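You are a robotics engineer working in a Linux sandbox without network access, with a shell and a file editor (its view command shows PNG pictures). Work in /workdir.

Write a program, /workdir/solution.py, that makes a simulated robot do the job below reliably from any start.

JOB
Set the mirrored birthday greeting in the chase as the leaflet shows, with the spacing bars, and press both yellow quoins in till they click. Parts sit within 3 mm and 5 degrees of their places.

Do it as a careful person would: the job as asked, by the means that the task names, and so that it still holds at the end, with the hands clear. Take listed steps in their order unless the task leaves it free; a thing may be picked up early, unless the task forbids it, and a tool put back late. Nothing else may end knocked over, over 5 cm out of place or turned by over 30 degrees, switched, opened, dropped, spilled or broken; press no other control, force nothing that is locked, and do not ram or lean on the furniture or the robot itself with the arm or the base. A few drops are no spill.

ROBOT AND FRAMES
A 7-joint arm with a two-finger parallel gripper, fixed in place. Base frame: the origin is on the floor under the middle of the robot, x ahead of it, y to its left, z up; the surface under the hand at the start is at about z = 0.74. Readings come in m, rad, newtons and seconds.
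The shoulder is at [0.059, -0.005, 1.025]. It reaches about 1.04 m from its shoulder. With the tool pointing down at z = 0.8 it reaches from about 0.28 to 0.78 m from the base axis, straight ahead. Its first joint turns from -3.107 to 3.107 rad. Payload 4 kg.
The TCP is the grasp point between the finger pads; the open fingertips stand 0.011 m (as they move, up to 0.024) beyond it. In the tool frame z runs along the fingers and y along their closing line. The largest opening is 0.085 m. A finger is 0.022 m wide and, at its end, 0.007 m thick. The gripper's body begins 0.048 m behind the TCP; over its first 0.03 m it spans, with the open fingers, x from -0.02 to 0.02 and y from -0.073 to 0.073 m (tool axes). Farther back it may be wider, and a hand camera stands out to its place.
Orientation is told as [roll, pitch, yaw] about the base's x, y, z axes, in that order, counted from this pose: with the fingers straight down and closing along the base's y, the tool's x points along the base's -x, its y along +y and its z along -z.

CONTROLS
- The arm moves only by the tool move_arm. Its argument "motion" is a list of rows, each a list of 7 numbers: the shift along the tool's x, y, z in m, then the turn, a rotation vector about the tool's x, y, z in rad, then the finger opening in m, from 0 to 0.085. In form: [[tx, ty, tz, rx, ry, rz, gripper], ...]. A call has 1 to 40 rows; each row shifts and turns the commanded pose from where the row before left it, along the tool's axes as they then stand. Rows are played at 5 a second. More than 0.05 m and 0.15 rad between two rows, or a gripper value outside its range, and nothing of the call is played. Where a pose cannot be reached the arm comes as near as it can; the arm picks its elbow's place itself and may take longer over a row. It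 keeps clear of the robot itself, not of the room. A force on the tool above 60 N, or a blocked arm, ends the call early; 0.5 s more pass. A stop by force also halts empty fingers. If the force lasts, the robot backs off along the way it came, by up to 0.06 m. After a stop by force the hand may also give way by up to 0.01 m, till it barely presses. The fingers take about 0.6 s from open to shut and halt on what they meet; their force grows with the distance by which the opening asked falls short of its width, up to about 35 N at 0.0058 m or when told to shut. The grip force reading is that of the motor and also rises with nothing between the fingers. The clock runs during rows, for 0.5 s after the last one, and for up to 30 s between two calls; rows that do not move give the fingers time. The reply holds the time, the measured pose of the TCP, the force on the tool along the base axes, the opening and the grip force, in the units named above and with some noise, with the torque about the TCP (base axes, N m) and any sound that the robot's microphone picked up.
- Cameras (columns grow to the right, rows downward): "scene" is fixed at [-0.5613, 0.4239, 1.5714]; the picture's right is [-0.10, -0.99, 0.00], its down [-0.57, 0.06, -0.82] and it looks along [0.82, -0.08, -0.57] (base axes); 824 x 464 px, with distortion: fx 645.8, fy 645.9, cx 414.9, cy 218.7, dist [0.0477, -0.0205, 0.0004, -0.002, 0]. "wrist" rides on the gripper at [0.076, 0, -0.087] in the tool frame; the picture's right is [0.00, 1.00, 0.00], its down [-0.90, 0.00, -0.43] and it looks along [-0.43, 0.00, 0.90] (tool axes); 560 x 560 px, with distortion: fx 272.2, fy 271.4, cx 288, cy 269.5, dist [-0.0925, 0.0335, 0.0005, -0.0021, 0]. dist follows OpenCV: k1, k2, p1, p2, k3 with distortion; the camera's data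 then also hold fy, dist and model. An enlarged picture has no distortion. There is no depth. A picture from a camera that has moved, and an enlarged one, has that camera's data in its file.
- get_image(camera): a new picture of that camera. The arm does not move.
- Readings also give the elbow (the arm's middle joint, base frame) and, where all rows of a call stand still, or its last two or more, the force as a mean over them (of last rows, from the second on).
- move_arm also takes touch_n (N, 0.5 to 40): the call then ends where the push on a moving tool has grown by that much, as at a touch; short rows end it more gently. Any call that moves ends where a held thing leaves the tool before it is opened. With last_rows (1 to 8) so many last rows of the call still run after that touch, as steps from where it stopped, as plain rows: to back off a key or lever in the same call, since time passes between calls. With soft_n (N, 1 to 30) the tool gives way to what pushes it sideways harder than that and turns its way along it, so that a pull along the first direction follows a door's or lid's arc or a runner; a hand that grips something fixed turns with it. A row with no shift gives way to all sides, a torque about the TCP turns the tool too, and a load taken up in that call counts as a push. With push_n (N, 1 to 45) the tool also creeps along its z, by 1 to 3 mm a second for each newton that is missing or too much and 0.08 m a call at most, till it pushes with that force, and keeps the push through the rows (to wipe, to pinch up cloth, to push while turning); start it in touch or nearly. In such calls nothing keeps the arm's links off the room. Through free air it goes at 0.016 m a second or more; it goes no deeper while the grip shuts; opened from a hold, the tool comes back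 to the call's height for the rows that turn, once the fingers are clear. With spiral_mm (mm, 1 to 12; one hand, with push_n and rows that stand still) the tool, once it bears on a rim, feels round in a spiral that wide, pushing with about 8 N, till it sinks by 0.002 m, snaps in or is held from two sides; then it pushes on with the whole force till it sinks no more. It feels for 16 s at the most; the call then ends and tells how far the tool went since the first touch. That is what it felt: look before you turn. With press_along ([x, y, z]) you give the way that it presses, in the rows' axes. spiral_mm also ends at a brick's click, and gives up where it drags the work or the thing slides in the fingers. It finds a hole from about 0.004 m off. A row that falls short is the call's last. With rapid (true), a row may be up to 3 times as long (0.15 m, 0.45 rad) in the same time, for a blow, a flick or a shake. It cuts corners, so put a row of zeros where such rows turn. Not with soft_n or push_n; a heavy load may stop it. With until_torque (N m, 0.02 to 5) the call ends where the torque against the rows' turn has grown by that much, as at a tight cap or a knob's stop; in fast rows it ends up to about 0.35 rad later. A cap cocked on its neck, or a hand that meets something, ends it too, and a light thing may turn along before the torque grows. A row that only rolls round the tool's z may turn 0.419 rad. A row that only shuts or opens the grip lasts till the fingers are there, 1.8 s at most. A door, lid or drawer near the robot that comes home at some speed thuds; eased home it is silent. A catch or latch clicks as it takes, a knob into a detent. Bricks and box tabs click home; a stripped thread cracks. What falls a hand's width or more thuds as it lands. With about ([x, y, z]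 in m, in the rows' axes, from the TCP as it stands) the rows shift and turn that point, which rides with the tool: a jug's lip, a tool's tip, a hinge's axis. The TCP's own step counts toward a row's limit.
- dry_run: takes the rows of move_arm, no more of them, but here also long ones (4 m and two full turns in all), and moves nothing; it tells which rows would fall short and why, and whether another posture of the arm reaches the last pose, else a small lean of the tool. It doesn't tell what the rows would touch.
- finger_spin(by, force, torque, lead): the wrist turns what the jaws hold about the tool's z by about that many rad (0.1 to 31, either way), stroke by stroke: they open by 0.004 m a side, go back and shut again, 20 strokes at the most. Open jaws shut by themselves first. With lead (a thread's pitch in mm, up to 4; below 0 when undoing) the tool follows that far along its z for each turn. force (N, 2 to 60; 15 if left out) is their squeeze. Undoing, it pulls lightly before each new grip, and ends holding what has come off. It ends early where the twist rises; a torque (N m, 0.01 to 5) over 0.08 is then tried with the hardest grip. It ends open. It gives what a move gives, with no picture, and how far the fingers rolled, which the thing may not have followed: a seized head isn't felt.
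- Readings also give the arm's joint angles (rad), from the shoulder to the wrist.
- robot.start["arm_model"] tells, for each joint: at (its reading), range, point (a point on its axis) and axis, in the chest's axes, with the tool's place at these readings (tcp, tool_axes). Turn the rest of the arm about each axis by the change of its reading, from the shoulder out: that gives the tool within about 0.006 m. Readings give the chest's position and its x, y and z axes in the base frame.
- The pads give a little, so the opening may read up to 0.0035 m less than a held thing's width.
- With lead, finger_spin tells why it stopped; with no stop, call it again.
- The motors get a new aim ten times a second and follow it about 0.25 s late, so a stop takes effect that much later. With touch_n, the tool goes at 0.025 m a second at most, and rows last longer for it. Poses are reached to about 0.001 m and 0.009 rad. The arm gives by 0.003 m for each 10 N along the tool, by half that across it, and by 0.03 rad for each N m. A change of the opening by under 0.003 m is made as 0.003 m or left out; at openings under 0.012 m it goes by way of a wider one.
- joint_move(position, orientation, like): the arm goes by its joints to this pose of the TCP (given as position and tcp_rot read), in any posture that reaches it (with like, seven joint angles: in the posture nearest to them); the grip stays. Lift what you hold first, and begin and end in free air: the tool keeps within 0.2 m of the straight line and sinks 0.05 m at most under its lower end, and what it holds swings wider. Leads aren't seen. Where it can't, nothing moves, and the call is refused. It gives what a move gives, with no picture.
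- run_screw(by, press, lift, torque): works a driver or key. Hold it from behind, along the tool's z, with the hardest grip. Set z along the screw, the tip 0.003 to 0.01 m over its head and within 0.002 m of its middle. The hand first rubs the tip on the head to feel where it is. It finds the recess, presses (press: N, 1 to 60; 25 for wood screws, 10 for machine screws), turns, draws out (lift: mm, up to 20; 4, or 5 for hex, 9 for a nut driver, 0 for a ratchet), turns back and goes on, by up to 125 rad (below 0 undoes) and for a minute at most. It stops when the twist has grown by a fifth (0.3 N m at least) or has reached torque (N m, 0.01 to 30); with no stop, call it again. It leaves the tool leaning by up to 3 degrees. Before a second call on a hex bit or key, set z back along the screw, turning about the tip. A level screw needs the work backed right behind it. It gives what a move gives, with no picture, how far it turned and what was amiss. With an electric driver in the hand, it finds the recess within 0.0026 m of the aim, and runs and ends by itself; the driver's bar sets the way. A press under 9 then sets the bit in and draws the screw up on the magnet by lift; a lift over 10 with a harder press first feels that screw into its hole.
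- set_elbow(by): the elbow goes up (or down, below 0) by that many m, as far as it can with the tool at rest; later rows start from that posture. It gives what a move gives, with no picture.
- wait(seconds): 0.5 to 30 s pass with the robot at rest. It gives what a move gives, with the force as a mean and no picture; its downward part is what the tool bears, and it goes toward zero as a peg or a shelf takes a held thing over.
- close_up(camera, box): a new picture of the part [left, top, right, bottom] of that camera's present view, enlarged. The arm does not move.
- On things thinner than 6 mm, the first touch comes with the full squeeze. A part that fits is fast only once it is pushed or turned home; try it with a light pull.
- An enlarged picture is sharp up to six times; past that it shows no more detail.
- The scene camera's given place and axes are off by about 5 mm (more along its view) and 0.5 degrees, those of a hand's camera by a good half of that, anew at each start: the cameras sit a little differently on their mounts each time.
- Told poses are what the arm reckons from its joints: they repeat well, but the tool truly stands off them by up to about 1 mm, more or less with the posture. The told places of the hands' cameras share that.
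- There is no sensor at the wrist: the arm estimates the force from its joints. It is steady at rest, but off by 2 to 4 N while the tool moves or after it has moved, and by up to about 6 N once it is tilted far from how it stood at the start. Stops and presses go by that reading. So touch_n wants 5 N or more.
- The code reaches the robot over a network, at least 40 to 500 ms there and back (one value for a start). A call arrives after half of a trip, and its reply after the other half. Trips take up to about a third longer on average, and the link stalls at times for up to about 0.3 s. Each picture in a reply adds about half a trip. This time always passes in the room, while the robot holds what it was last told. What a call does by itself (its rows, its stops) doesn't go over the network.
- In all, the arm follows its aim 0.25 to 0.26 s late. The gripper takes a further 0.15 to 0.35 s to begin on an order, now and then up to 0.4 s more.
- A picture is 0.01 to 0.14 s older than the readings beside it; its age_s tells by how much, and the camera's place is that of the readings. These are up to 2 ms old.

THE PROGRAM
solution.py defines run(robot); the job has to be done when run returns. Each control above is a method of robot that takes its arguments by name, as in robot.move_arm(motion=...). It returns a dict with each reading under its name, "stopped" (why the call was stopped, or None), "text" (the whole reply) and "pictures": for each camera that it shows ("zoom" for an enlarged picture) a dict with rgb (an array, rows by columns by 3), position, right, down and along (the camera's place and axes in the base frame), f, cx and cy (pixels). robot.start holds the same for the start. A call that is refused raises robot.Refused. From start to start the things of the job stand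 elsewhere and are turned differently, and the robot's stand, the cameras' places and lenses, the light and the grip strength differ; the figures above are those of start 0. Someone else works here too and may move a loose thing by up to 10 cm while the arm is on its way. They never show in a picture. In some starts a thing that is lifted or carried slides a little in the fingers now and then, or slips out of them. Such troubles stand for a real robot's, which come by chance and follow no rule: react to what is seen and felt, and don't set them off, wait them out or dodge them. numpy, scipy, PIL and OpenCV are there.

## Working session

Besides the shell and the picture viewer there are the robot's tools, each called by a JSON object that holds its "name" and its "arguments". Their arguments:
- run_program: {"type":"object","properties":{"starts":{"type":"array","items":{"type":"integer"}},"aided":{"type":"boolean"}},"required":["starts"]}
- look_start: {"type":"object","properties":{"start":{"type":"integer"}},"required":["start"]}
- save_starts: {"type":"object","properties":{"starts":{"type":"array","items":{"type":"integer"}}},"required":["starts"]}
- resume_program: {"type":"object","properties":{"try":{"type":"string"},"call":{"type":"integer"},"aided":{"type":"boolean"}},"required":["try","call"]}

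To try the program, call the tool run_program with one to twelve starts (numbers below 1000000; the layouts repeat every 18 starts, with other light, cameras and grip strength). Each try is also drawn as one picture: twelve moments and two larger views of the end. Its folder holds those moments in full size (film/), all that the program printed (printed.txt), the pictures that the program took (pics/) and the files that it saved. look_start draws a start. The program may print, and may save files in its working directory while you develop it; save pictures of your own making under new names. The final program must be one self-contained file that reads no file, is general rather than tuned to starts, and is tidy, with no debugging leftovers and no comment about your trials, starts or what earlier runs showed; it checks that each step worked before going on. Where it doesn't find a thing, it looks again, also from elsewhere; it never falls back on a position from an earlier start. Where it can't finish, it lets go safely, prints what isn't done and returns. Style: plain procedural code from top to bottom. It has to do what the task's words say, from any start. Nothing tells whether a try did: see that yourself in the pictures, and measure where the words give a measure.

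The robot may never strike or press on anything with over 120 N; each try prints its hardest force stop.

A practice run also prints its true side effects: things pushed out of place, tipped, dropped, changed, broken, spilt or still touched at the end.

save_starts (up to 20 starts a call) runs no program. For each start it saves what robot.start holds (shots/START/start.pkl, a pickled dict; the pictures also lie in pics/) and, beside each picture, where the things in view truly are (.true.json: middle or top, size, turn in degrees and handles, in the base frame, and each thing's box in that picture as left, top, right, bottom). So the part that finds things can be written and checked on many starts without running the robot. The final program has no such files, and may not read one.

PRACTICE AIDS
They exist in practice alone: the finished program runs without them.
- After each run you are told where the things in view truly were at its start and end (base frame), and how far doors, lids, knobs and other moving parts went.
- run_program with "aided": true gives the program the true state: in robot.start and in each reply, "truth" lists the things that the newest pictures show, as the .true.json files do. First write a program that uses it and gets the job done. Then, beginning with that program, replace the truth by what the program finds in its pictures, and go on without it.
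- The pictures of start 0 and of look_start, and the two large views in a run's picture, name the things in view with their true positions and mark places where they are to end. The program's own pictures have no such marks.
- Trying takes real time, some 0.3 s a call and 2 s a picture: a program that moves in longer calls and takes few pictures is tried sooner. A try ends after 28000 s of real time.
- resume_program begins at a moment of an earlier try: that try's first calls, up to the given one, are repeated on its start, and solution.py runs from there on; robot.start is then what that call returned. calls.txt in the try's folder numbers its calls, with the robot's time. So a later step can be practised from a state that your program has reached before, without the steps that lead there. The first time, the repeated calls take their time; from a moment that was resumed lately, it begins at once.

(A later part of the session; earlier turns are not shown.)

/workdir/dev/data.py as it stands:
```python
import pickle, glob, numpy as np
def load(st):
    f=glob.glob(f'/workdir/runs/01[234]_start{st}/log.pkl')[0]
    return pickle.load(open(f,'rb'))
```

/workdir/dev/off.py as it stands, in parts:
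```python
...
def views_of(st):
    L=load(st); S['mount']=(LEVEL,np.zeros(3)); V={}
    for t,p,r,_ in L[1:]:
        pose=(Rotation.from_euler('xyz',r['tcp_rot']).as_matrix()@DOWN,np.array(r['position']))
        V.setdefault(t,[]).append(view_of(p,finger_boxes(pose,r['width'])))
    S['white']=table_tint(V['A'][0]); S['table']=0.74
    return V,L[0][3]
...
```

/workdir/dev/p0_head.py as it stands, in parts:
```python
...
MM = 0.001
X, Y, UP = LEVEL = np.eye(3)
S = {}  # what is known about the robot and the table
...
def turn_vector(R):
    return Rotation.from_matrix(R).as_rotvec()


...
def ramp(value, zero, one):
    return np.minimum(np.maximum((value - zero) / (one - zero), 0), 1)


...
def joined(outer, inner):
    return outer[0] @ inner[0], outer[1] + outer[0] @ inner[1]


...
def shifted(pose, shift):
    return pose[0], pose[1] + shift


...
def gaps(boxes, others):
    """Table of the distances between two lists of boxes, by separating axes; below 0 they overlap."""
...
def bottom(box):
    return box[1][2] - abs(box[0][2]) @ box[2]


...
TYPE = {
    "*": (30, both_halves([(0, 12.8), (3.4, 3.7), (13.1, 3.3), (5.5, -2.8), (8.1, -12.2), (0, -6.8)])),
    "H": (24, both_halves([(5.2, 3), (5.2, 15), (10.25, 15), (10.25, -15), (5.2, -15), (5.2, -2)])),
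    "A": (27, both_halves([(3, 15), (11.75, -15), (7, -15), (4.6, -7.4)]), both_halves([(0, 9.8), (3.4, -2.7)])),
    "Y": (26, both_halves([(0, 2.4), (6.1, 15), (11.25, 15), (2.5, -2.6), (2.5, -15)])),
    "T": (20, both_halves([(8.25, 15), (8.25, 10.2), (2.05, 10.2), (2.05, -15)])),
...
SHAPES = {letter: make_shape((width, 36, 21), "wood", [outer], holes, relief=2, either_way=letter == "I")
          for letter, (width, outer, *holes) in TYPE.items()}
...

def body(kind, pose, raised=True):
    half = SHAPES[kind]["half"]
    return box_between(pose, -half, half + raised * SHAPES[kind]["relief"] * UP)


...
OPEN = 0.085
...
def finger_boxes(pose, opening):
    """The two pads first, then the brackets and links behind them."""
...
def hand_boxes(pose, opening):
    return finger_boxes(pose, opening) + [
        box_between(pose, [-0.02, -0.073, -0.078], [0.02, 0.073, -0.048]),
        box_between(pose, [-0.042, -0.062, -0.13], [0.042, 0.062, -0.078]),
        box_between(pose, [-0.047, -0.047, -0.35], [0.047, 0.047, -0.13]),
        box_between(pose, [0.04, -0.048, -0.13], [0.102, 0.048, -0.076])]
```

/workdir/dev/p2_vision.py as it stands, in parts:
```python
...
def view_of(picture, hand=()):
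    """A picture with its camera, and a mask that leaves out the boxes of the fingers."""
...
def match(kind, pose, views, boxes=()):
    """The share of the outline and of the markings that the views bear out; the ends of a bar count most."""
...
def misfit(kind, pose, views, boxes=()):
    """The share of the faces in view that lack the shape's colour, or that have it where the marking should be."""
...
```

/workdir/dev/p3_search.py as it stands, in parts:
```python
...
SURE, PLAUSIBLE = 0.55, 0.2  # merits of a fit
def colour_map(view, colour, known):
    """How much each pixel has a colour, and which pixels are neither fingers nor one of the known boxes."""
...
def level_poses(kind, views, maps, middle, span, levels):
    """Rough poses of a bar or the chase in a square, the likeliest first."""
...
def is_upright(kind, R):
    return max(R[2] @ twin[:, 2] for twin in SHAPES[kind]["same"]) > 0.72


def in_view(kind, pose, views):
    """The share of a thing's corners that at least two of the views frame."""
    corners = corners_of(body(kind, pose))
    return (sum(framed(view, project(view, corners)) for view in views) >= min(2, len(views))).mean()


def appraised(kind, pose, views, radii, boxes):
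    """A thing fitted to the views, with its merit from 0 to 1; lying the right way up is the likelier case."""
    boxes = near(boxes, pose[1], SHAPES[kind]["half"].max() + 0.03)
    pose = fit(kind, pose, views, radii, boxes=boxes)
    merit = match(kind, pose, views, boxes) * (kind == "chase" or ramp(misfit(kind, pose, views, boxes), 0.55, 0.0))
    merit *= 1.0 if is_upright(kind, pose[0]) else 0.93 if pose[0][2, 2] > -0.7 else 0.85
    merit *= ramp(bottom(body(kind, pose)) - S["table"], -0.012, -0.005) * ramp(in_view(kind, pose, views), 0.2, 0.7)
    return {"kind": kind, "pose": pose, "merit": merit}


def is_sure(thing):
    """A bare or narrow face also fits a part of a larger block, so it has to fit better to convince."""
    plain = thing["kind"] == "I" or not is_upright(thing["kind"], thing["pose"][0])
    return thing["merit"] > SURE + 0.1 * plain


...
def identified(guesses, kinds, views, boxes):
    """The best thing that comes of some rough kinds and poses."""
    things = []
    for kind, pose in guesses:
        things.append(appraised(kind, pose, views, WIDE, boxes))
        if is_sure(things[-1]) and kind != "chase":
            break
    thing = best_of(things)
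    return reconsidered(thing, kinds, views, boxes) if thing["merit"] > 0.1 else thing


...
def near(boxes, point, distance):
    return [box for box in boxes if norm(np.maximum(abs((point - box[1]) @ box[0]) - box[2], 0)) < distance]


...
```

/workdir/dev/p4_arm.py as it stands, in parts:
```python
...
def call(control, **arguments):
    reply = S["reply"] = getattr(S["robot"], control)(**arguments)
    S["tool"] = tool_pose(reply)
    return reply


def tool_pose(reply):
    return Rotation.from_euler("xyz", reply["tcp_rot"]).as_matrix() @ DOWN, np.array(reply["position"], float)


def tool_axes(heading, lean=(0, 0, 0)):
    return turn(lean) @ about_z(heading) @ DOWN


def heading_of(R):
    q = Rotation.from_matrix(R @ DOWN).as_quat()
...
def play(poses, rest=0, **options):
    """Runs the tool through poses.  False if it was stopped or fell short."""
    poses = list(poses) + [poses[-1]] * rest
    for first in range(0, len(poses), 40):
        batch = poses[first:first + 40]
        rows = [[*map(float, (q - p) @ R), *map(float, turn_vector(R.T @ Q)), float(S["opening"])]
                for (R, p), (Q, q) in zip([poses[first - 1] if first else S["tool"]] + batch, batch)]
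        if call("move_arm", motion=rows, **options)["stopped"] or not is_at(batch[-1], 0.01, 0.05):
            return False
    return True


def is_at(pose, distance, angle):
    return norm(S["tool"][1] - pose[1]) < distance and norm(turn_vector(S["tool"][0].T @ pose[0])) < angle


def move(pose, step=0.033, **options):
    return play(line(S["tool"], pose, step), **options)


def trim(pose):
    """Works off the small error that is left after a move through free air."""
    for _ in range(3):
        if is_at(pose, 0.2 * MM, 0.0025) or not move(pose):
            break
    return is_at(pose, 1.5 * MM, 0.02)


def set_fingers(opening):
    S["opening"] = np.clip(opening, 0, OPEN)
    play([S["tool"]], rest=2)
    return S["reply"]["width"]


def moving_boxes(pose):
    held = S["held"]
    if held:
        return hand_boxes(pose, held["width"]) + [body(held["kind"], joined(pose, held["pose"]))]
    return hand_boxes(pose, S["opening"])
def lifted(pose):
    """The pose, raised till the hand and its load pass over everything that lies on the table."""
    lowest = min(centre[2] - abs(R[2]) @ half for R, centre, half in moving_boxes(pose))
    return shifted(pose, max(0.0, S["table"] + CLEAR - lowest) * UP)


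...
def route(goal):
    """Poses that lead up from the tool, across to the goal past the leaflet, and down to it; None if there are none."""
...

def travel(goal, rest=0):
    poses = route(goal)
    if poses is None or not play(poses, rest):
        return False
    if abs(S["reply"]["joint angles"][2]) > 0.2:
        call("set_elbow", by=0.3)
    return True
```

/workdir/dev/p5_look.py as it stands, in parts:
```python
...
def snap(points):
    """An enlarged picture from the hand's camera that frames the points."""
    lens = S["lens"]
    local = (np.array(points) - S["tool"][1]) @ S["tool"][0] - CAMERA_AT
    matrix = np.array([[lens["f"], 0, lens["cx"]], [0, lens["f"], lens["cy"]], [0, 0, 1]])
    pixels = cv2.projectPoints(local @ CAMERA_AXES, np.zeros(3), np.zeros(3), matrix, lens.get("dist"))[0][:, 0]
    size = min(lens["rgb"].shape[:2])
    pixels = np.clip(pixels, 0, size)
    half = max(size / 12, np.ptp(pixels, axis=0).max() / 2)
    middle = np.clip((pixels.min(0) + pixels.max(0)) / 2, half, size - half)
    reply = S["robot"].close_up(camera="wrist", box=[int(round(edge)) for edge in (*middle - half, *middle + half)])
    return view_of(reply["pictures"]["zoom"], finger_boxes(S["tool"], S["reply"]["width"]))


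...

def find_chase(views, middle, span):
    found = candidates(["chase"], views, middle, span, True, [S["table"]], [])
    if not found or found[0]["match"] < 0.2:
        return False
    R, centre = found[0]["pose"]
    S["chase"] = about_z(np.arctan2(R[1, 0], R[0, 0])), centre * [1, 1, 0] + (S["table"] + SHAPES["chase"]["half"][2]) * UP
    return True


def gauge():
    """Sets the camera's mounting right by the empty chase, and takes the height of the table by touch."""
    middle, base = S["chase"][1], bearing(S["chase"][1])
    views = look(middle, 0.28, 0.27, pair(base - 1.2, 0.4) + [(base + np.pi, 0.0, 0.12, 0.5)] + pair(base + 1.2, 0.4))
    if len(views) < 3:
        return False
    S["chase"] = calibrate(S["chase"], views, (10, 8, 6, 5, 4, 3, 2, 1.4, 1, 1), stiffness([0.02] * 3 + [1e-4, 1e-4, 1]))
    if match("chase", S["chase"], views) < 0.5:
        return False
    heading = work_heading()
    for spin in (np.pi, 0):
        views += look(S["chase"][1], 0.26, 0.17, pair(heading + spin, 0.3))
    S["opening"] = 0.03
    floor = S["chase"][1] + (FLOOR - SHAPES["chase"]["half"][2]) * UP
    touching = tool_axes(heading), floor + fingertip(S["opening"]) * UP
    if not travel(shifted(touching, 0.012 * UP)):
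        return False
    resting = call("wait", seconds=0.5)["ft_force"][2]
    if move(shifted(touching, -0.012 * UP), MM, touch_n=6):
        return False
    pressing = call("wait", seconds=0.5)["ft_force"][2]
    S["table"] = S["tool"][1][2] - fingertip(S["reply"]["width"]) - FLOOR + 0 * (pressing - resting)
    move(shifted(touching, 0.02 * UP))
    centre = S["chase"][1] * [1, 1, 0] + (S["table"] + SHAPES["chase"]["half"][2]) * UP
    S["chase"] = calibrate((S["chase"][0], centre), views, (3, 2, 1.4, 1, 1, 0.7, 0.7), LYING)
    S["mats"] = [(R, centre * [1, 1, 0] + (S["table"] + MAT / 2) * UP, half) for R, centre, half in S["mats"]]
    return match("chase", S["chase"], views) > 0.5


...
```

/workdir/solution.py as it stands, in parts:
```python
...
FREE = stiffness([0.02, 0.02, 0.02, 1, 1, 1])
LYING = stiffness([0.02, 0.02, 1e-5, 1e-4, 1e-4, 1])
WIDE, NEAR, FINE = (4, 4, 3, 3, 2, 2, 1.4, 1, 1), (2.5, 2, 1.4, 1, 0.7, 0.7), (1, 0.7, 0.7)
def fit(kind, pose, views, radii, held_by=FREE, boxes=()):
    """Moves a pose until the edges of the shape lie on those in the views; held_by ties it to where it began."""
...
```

View /workdir/v/a.png

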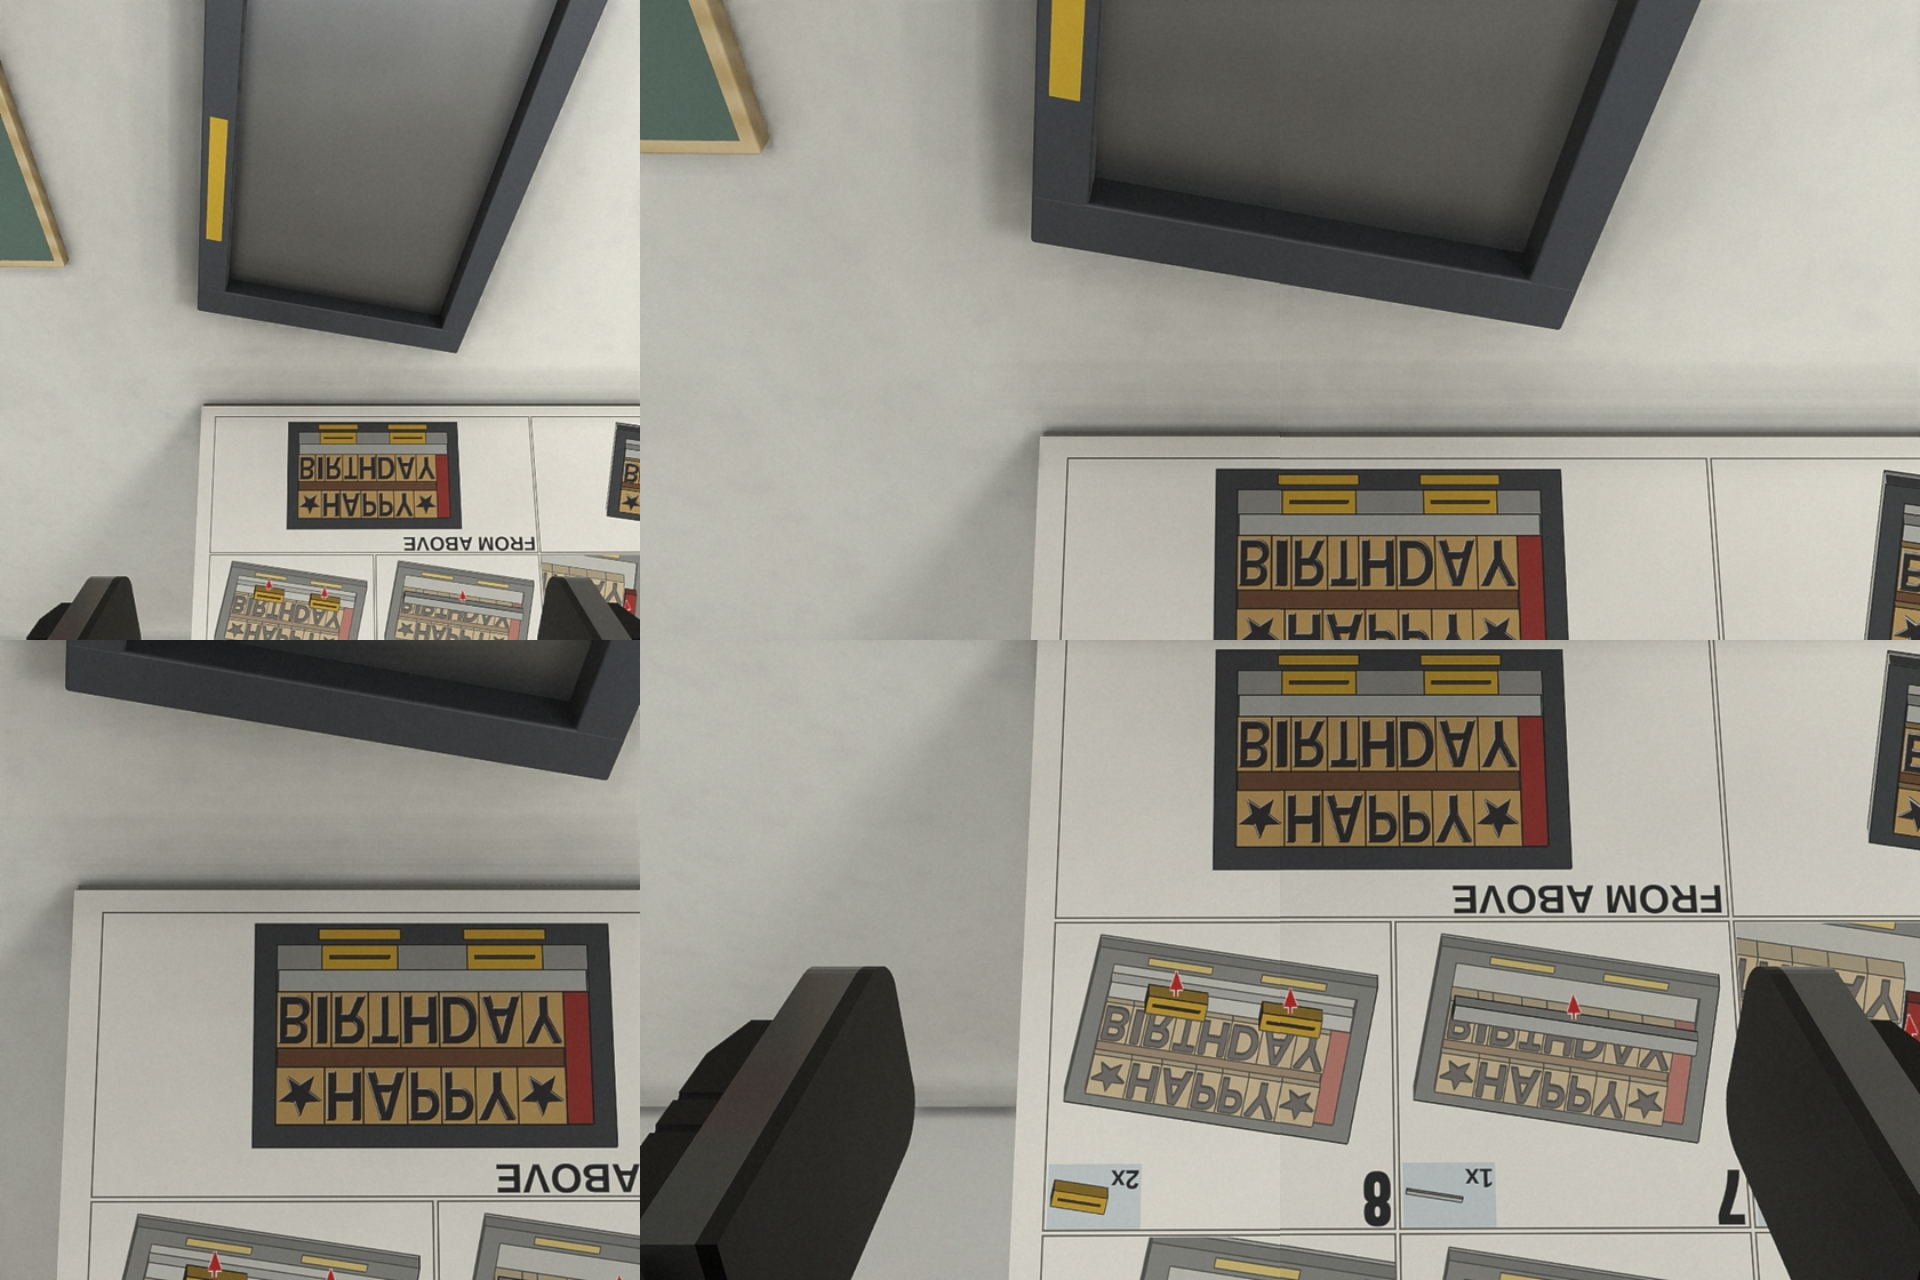

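```bash
cd /workdir; ls runs/015_start28 runs/015_start28/pics | head -30; ls runs/015_start28/pics | wc -l; du -sh runs/015_start28/*; head -20 runs/015_start28/calls.txt | cut -c1-200; head -30 runs/015_start28/trace.txt | cut -c1-220; cat runs/015_start28/pics/$(ls runs/015_start28/pics | grep zoom.json | head -1)
```

```text
runs/015_start28:
calls.txt
film
film.png
log.pkl
pics
printed.txt
solution.py
trace.txt

runs/015_start28/pics:
000_scene.json
000_scene.png
000_wrist.json
000_wrist.png
004_zoom.json
004_zoom.png
007_zoom.json
007_zoom.png
009_zoom.json
009_zoom.png
013_zoom.json
013_zoom.png
017_zoom.json
017_zoom.png
020_zoom.json
020_zoom.png
024_zoom.json
024_zoom.png
028_zoom.json
154
8.0K	runs/015_start28/calls.txt
2.8M	runs/015_start28/film
1.3M	runs/015_start28/film.png
27M	runs/015_start28/log.pkl
28M	runs/015_start28/pics
4.0K	runs/015_start28/printed.txt
44K	runs/015_start28/solution.py
16K	runs/015_start28/trace.txt
1 7.8 s joint_move
2 10.3 s move_arm
3 10.7 s close_up
4 13.6 s move_arm
5 13.9 s close_up
6 16.9 s move_arm
7 17.2 s close_up
8 20.2 s move_arm
9 21.3 s set_elbow
10 21.6 s close_up
11 24.6 s move_arm
12 25.7 s set_elbow
13 26.0 s close_up
14 29.0 s move_arm
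15 30.1 s set_elbow
16 30.4 s close_up
17 33.4 s move_arm
18 34.5 s set_elbow
19 34.7 s close_up
20 37.7 s move_arm
    joint_move 0 {'position': [0.2869269684646187, -0.3534178136193165, 1.125], 'orientation': [0.0, 0.0, 2.141592653589793], 'like': [-1.0, 0.2, 0, 1.5, 0, 1.4, 0]} t 7.8 p [ 286.7 -353.4 1124.8] F [1.0, 1.2, -0.6] w 0.
    move_arm 8 {} t 10.3 p [ 275.  -334.  1072.8] F [0.2, 0.4, -0.3] w 0.0853 j3 0.131 j7 -0.009  
    move_arm 10 {} t 13.6 p [ 375.2 -240.5 1072.6] F [0.1, -0.2, -0.9] w 0.0853 j3 -0.028 j7 0.009  
    move_arm 10 {} t 16.9 p [ 438.9 -117.1 1071.7] F [0.9, -1.0, -0.4] w 0.0853 j3 -0.187 j7 0.04  
    move_arm 10 {} t 20.2 p [ 457.2   19.7 1072.6] F [0.9, 0.4, -1.3] w 0.0853 j3 -0.353 j7 0.033  
    set_elbow 0 {'by': 0.3} t 21.3 p [ 457.3   19.6 1072.7] F [0.8, 0.4, -1.3] w 0.0853 j3 -0.353 j7 0.031  
    move_arm 10 {} t 24.6 p [ 425.7  154.4 1072.9] F [0.7, 0.9, -0.6] w 0.0853 j3 -0.51 j7 0.058  
    set_elbow 0 {'by': 0.3} t 25.7 p [ 425.7  154.4 1073. ] F [0.8, 0.9, -0.6] w 0.0853 j3 -0.51 j7 0.058  
    move_arm 10 {} t 29.0 p [ 349.2  270.5 1072.7] F [-0.7, -1.0, -0.3] w 0.0853 j3 -0.768 j7 0.112  
    set_elbow 0 {'by': 0.3} t 30.1 p [ 349.2  270.4 1072.7] F [-0.8, -1.1, -0.3] w 0.0853 j3 -0.768 j7 0.112  
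    move_arm 10 {} t 33.4 p [ 240.2  353.4 1072.3] F [-0.1, 1.3, -1.6] w 0.0853 j3 -0.927 j7 0.143  
    set_elbow 0 {'by': 0.3} t 34.5 p [ 240.2  353.4 1072.3] F [0.0, 1.4, -1.6] w 0.0853 j3 -0.927 j7 0.143  
    move_arm 10 {} t 37.7 p [ 107.8  394.3 1071.9] F [0.5, 1.2, 0.7] w 0.0853 j3 -1.094 j7 0.157  
    set_elbow 0 {'by': 0.3} t 38.8 p [ 107.9  394.3 1072. ] F [0.4, 1.2, 0.7] w 0.0853 j3 -1.094 j7 0.157  
    move_arm 27 {} t 48.5 p [644.6 -55.5 932. ] F [0.1, 0.6, -0.8] w 0.0853 j3 -0.26 j7 1.827  
    set_elbow 0 {'by': 0.3} t 49.5 p [644.5 -55.5 932.1] F [0.0, 0.6, -0.8] w 0.0853 j3 -0.26 j7 1.827  
    move_arm 12 {} t 53.3 p [ 438.2 -114.8  932.9] F [0.0, 0.9, 0.5] w 0.0853 j3 -0.309 j7 2.019  
    set_elbow 0 {'by': 0.3} t 54.4 p [ 438.2 -114.9  932.8] F [-0.1, 0.9, 0.5] w 0.0853 j3 -0.309 j7 2.019  
    move_arm 17 {} t 59.0 p [498.2 -39.9 935.5] F [-0.1, -0.9, -0.6] w 0.0853 j3 -0.576 j7 2.766  
    set_elbow 0 {'by': 0.3} t 60.1 p [498.3 -40.  935.4] F [-0.1, -0.9, -0.6] w 0.0853 j3 -0.576 j7 2.766  
    move_arm 40 {} t 69.5 p [454.3  40.2 934. ] F [0.7, 0.2, -0.5] w 0.0853 j3 0.48 j7 -1.681  
    move_arm 5 {} t 71.3 p [452.5  44.  933.9] F [-0.6, 1.0, -0.4] w 0.0853 j3 0.532 j7 -1.913  
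    set_elbow 0 {'by': 0.3} t 72.4 p [452.5  44.  933.9] F [-0.5, 0.9, -0.4] w 0.0853 j3 0.532 j7 -1.913  
    move_arm 12 {} t 76.1 p [645.1 -52.  932.6] F [0.3, 1.1, -0.2] w 0.0853 j3 0.497 j7 -1.719  
    set_elbow 0 {'by': 0.3} t 77.6 p [645.  -51.9 932.6] F [0.3, -0.5, -1.9] w 0.0853 j3 0.326 j7 -1.796  
    move_arm 31 {} t 85.2 p [577.9 -97.3 833. ] F [-0.2, 0.5, -0.8] w 0.0853 j3 -0.553 j7 1.351  
    set_elbow 0 {'by': 0.3} t 86.8 p [578.1 -97.3 833. ] F [0.3, -0.1, -0.9] w 0.0853 j3 -0.302 j7 1.52  
    move_arm 9 {} t 89.9 p [475.6 -94.9 832.1] F [0.8, 0.4, -0.6] w 0.0853 j3 -0.319 j7 1.518  
    set_elbow 0 {'by': 0.3} t 91.6 p [475.8 -94.6 832.3] F [-0.2, -0.4, -0.3] w 0.0853 j3 0.007 j7 1.772  
    move_arm 28 {} t 98.5 p [478.8  16.8 832.7] F [0.9, -0.2, -1.6] w 0.0853 j3 0.888 j7 -0.963  
{"position": [0.2944, -0.3651, 1.183], "right": [-0.8399, -0.5427, 0.0005], "down": [-0.5423, 0.8392, 0.0403], "along": [-0.0223, 0.0336, -0.9992], "f": 254.4, "cx": 286.0, "cy": 269.6, "age_s": 0.034}
```

```bash
cd /workdir/dev && python3 - <<'EOF'
import re
s=open('p3_search.py').read()
old=s[s.index('def appraised('):s.index('def is_sure(')]
new='''def agreement(kind, pose, views, boxes):
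    return match(kind, pose, views, boxes) * ramp(misfit(kind, pose, views, boxes), 0.55, 0.0)


def appraised(kind, pose, views, radii, boxes, held_by=FREE):
    """A thing fitted to the views, with its merit from 0 to 1; lying the right way up is the likelier case."""
    boxes = near(boxes, pose[1], SHAPES[kind]["half"].max() + 0.03)
    pose = fit(kind, pose, views, radii, held_by, boxes)
    merit = agreement(kind, pose, views, boxes)
    merit *= 1.0 if is_upright(kind, pose[0]) else 0.93 if pose[0][2, 2] > -0.7 else 0.85
    merit *= ramp(bottom(body(kind, pose)) - S["table"], -0.012, -0.005) * ramp(in_view(kind, pose, views), 0.2, 0.7)
    return {"kind": kind, "pose": pose, "merit": merit}


'''
s=s.replace(old,new).replace('if is_sure(things[-1]) and kind != "chase":','if is_sure(things[-1]):')
open('p3_search.py','w').write(s)

s=open('p4_arm.py').read()
s=s.replace('''    S["tool"] = tool_pose(reply)
    return reply
''','''    S["tool"] = tool_pose(reply)
    if S["held"] and reply["width"] < S["held"]["width"] - 6 * MM:
        lose_load()
    return reply


def lose_load():
    """Notes that the load has left the fingers, and where it is likely to lie now."""
    kind, (R, centre) = S["held"]["kind"], joined(S["tool"], S["held"]["pose"])
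    print(f"The {name_of(kind)} slipped out of the fingers.")
    S["things"].append({"kind": kind, "pose": (R, centre * [1, 1, 0] + (S["table"] + 0.017) * UP), "merit": SURE})
    S["held"] = None
''')
s=s.replace('''    """Runs the tool through poses.  False if it was stopped or fell short."""
    poses = list(poses) + [poses[-1]] * rest
''','''    """Runs the tool through poses.  False if it was stopped, fell short or lost its load."""
    poses, held = list(poses) + [poses[-1]] * rest, S["held"]
''')
s=s.replace('''        if call("move_arm", motion=rows, **options)["stopped"] or not is_at(batch[-1], 0.01, 0.05):
''','''        stopped = call("move_arm", motion=rows, **options)["stopped"]
        if stopped or S["held"] is not held or not is_at(batch[-1], 0.01, 0.05):
''')
s=s.replace('''    for _ in range(3):
        if is_at(pose, 0.2 * MM, 0.0025) or not move(pose):
            break
    return is_at(pose, 1.5 * MM, 0.02)
''','''    for _ in range(3):
        if not is_at(pose, 0.2 * MM, 0.0025) and not move(pose):
            return False
    return is_at(pose, 1.5 * MM, 0.02)
''')
s=s.replace('''    S["opening"] = np.clip(opening, 0, OPEN)
    play([S["tool"]], rest=2)
    return S["reply"]["width"]
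''','''    S["opening"] = np.clip(opening, 0, OPEN)
    play([S["tool"]], rest=2)
    return S["reply"]["width"]


def clearance(pose, opening, boxes):
    """The least room between the hand and some boxes; its body is given more than its fingers."""
    return (gaps(hand_boxes(pose, opening), boxes).min(1) - 4 * MM * (np.arange(12) > 7)).min()
''')
old=s[s.index('def travel('):]
new='''def travel(goal, rest=0):
    poses, held = route(goal), S["held"]
    if poses is None or not play(poses, rest):
        return False
    _, shoulder, swivel, *_ = S["reply"]["joint angles"]
    if abs(np.sin(swivel) * np.sin(shoulder)) > 0.25:
        call("set_elbow", by=0.3)
    return S["held"] is held


def rise():
    """Draws the hand up between the planes of its pads, till it is clear of the things on the table."""
    return move(shifted(S["tool"], (lifted(S["tool"])[1] - S["tool"][1])[2] * way_up(S["tool"])), 0.008)


def way_up(pose):
    """The steepest direction along the pads, of a length that gains one unit of height."""
    way = UP - pose[0][2, 1] * pose[0][:, 1]
    return way / way[2]


def reach_down(pose, opening):
    """Brings the empty fingers to a pose from above.  False, with the hand drawn back, if they meet something."""
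    S["opening"] = opening
    above = shifted(pose, (S["table"] + 0.036 - min(map(bottom, finger_boxes(pose, opening)))) * way_up(pose))
    if above[1][2] < pose[1][2] + 0.012:
        above = shifted(pose, 0.012 * way_up(pose))
    if not travel(above):
        return False
    if abs(S["reply"]["width"] - opening) > MM:
        set_fingers(opening)
    if trim(above) and move(pose, 3 * MM, touch_n=7):
        return True
    rise()
    return False
'''
s=s.replace(old,new)
open('p4_arm.py','w').write(s)

s=open('p0_head.py').read()
s=s.replace('''def body(kind, pose, raised=True):''','''def name_of(kind):
    return "star block" if kind == "*" else f"letter {kind}" if kind in TYPE else kind


def body(kind, pose, raised=True):''')
open('p0_head.py','w').write(s)

s=open('p5_look.py').read()
s=s.replace('''    return view_of(reply["pictures"]["zoom"], finger_boxes(S["tool"], S["reply"]["width"]))
''','''    return view_of(reply["pictures"]["zoom"], finger_boxes(S["tool"], S["held"]["width"] if S["held"] else S["reply"]["width"]))
''')
old=s[s.index('def find_chase('):s.index('def gauge(')]
new='''def find_chase(views, middle, span):
    """The pose of the chase in a square, or None."""
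    maps = [colour_map(view, "grey", []) for view in views]
    poses = [fit("chase", pose, views, (8, 6, *WIDE), LYING)
             for pose in level_poses("chase", views, maps, middle, span, [S["table"]])]
    merits = [match("chase", pose, views) for pose in poses]
    return poses[np.argmax(merits)] if max(merits, default=0) > 0.15 else None


'''
s=s.replace(old,new)
s=s.replace('''    resting = call("wait", seconds=0.5)["ft_force"][2]
''','').replace('''    pressing = call("wait", seconds=0.5)["ft_force"][2]
''','').replace(' + 0 * (pressing - resting)','')
open('p5_look.py','w').write(s)
EOF
cat > t10.py <<'EOF'
exec(open('/workdir/dev/off.py').read())
cal=pickle.load(open('cal.pkl','rb'))
for st in range(18,36):
    V,T=views_of(st); _,chase,mats=cal[st]; t0=time.time(); views=V['M']; middle=np.mean([m[1] for m in mats],axis=0)
    maps = [colour_map(view, "grey", []) for view in views]
    poses = [fit("chase", pose, views, (8, 6, *WIDE), LYING) for pose in level_poses("chase", views, maps, middle, .55, [S["table"]])]
    m=np.array([match("chase", pose, views) for pose in poses]); p=poses[m.argmax()]
    print(st,len(views),'%.1fs'%(time.time()-t0),m,(p[1]-chase[1])*1e3,np.degrees(turn_vector(p[0]@chase[0].T))[2].round(1),flush=True)
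EOF
python3 t10.py
```

```text
18 3 0.7s [0.26 0.63 0.2  0.43 0.21 0.45 0.18 0.15 0.11 0.23] [-2.67 -0.62  0.  ] 0.1
19 3 0.6s [0.39 0.23 0.26 0.17 0.26 0.16] [ 3.76 -2.   -0.  ] 0.5
20 3 0.7s [0.63 0.3  0.39 0.17 0.39 0.17 0.21 0.11 0.19 0.17] [-0.82  2.15  0.  ] 0.0
21 3 0.7s [0.75 0.35 0.23 0.13 0.21 0.18 0.1  0.09 0.31 0.1 ] [-1.83  2.35  0.  ] -0.1
22 3 0.7s [0.32 0.56 0.18 0.16 0.13 0.18 0.06 0.07 0.18 0.11] [ 0.11  1.7  -0.  ] -0.1
23 3 0.7s [0.29 0.68 0.47 0.08 0.09 0.14 0.11 0.11 0.13 0.13] [2.55 3.37 0.  ] 0.0
24 3 0.6s [0.23 0.4  0.11 0.06] [ 1.85  1.67 -0.  ] -0.1
25 3 0.7s [0.2  0.49 0.14 0.15 0.17 0.17 0.35 0.06] [ 1.04  0.89 -0.  ] -0.5
26 3 0.7s [0.72 0.36 0.47 0.22 0.23 0.22 0.21 0.22 0.25 0.13] [-7.02  3.22 -0.  ] 0.1
27 3 0.6s [0.38 0.71 0.41 0.07 0.1  0.1 ] [-3.16  0.55  0.  ] 0.3
28 3 0.7s [0.24 0.59 0.22 0.21 0.22 0.22 0.16 0.4  0.14 0.38] [ 1.48 -3.26  0.  ] -0.0
29 3 0.7s [0.36 0.71 0.43 0.07 0.13 0.06 0.03 0.05] [0.58 3.21 0.  ] -0.0
30 3 0.7s [0.49 0.25 0.34 0.18 0.22 0.1  0.14 0.11] [-2.84  2.87 -0.  ] 0.2
31 3 0.7s [0.31 0.6  0.27 0.27 0.26 0.25 0.37 0.06 0.1  0.04] [0.89 1.11 0.  ] 0.2
32 3 0.7s [0.24 0.44 0.16 0.3  0.13 0.12 0.06 0.07 0.07 0.13] [-0.27 -0.15  0.  ] 0.4
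33 3 0.7s [0.61 0.33 0.25 0.09 0.19 0.17 0.19 0.12] [-0.23  5.   -0.  ] 0.3
34 3 0.7s [0.67 0.35 0.2  0.18 0.26 0.11 0.3  0.13 0.17 0.19] [ 1.85 -0.1   0.  ] 0.1
35 3 0.7s [0.3  0.69 0.28 0.28 0.46 0.07 0.13 0.13 0.14 0.14] [-2.86  1.12  0.  ] -0.0
```

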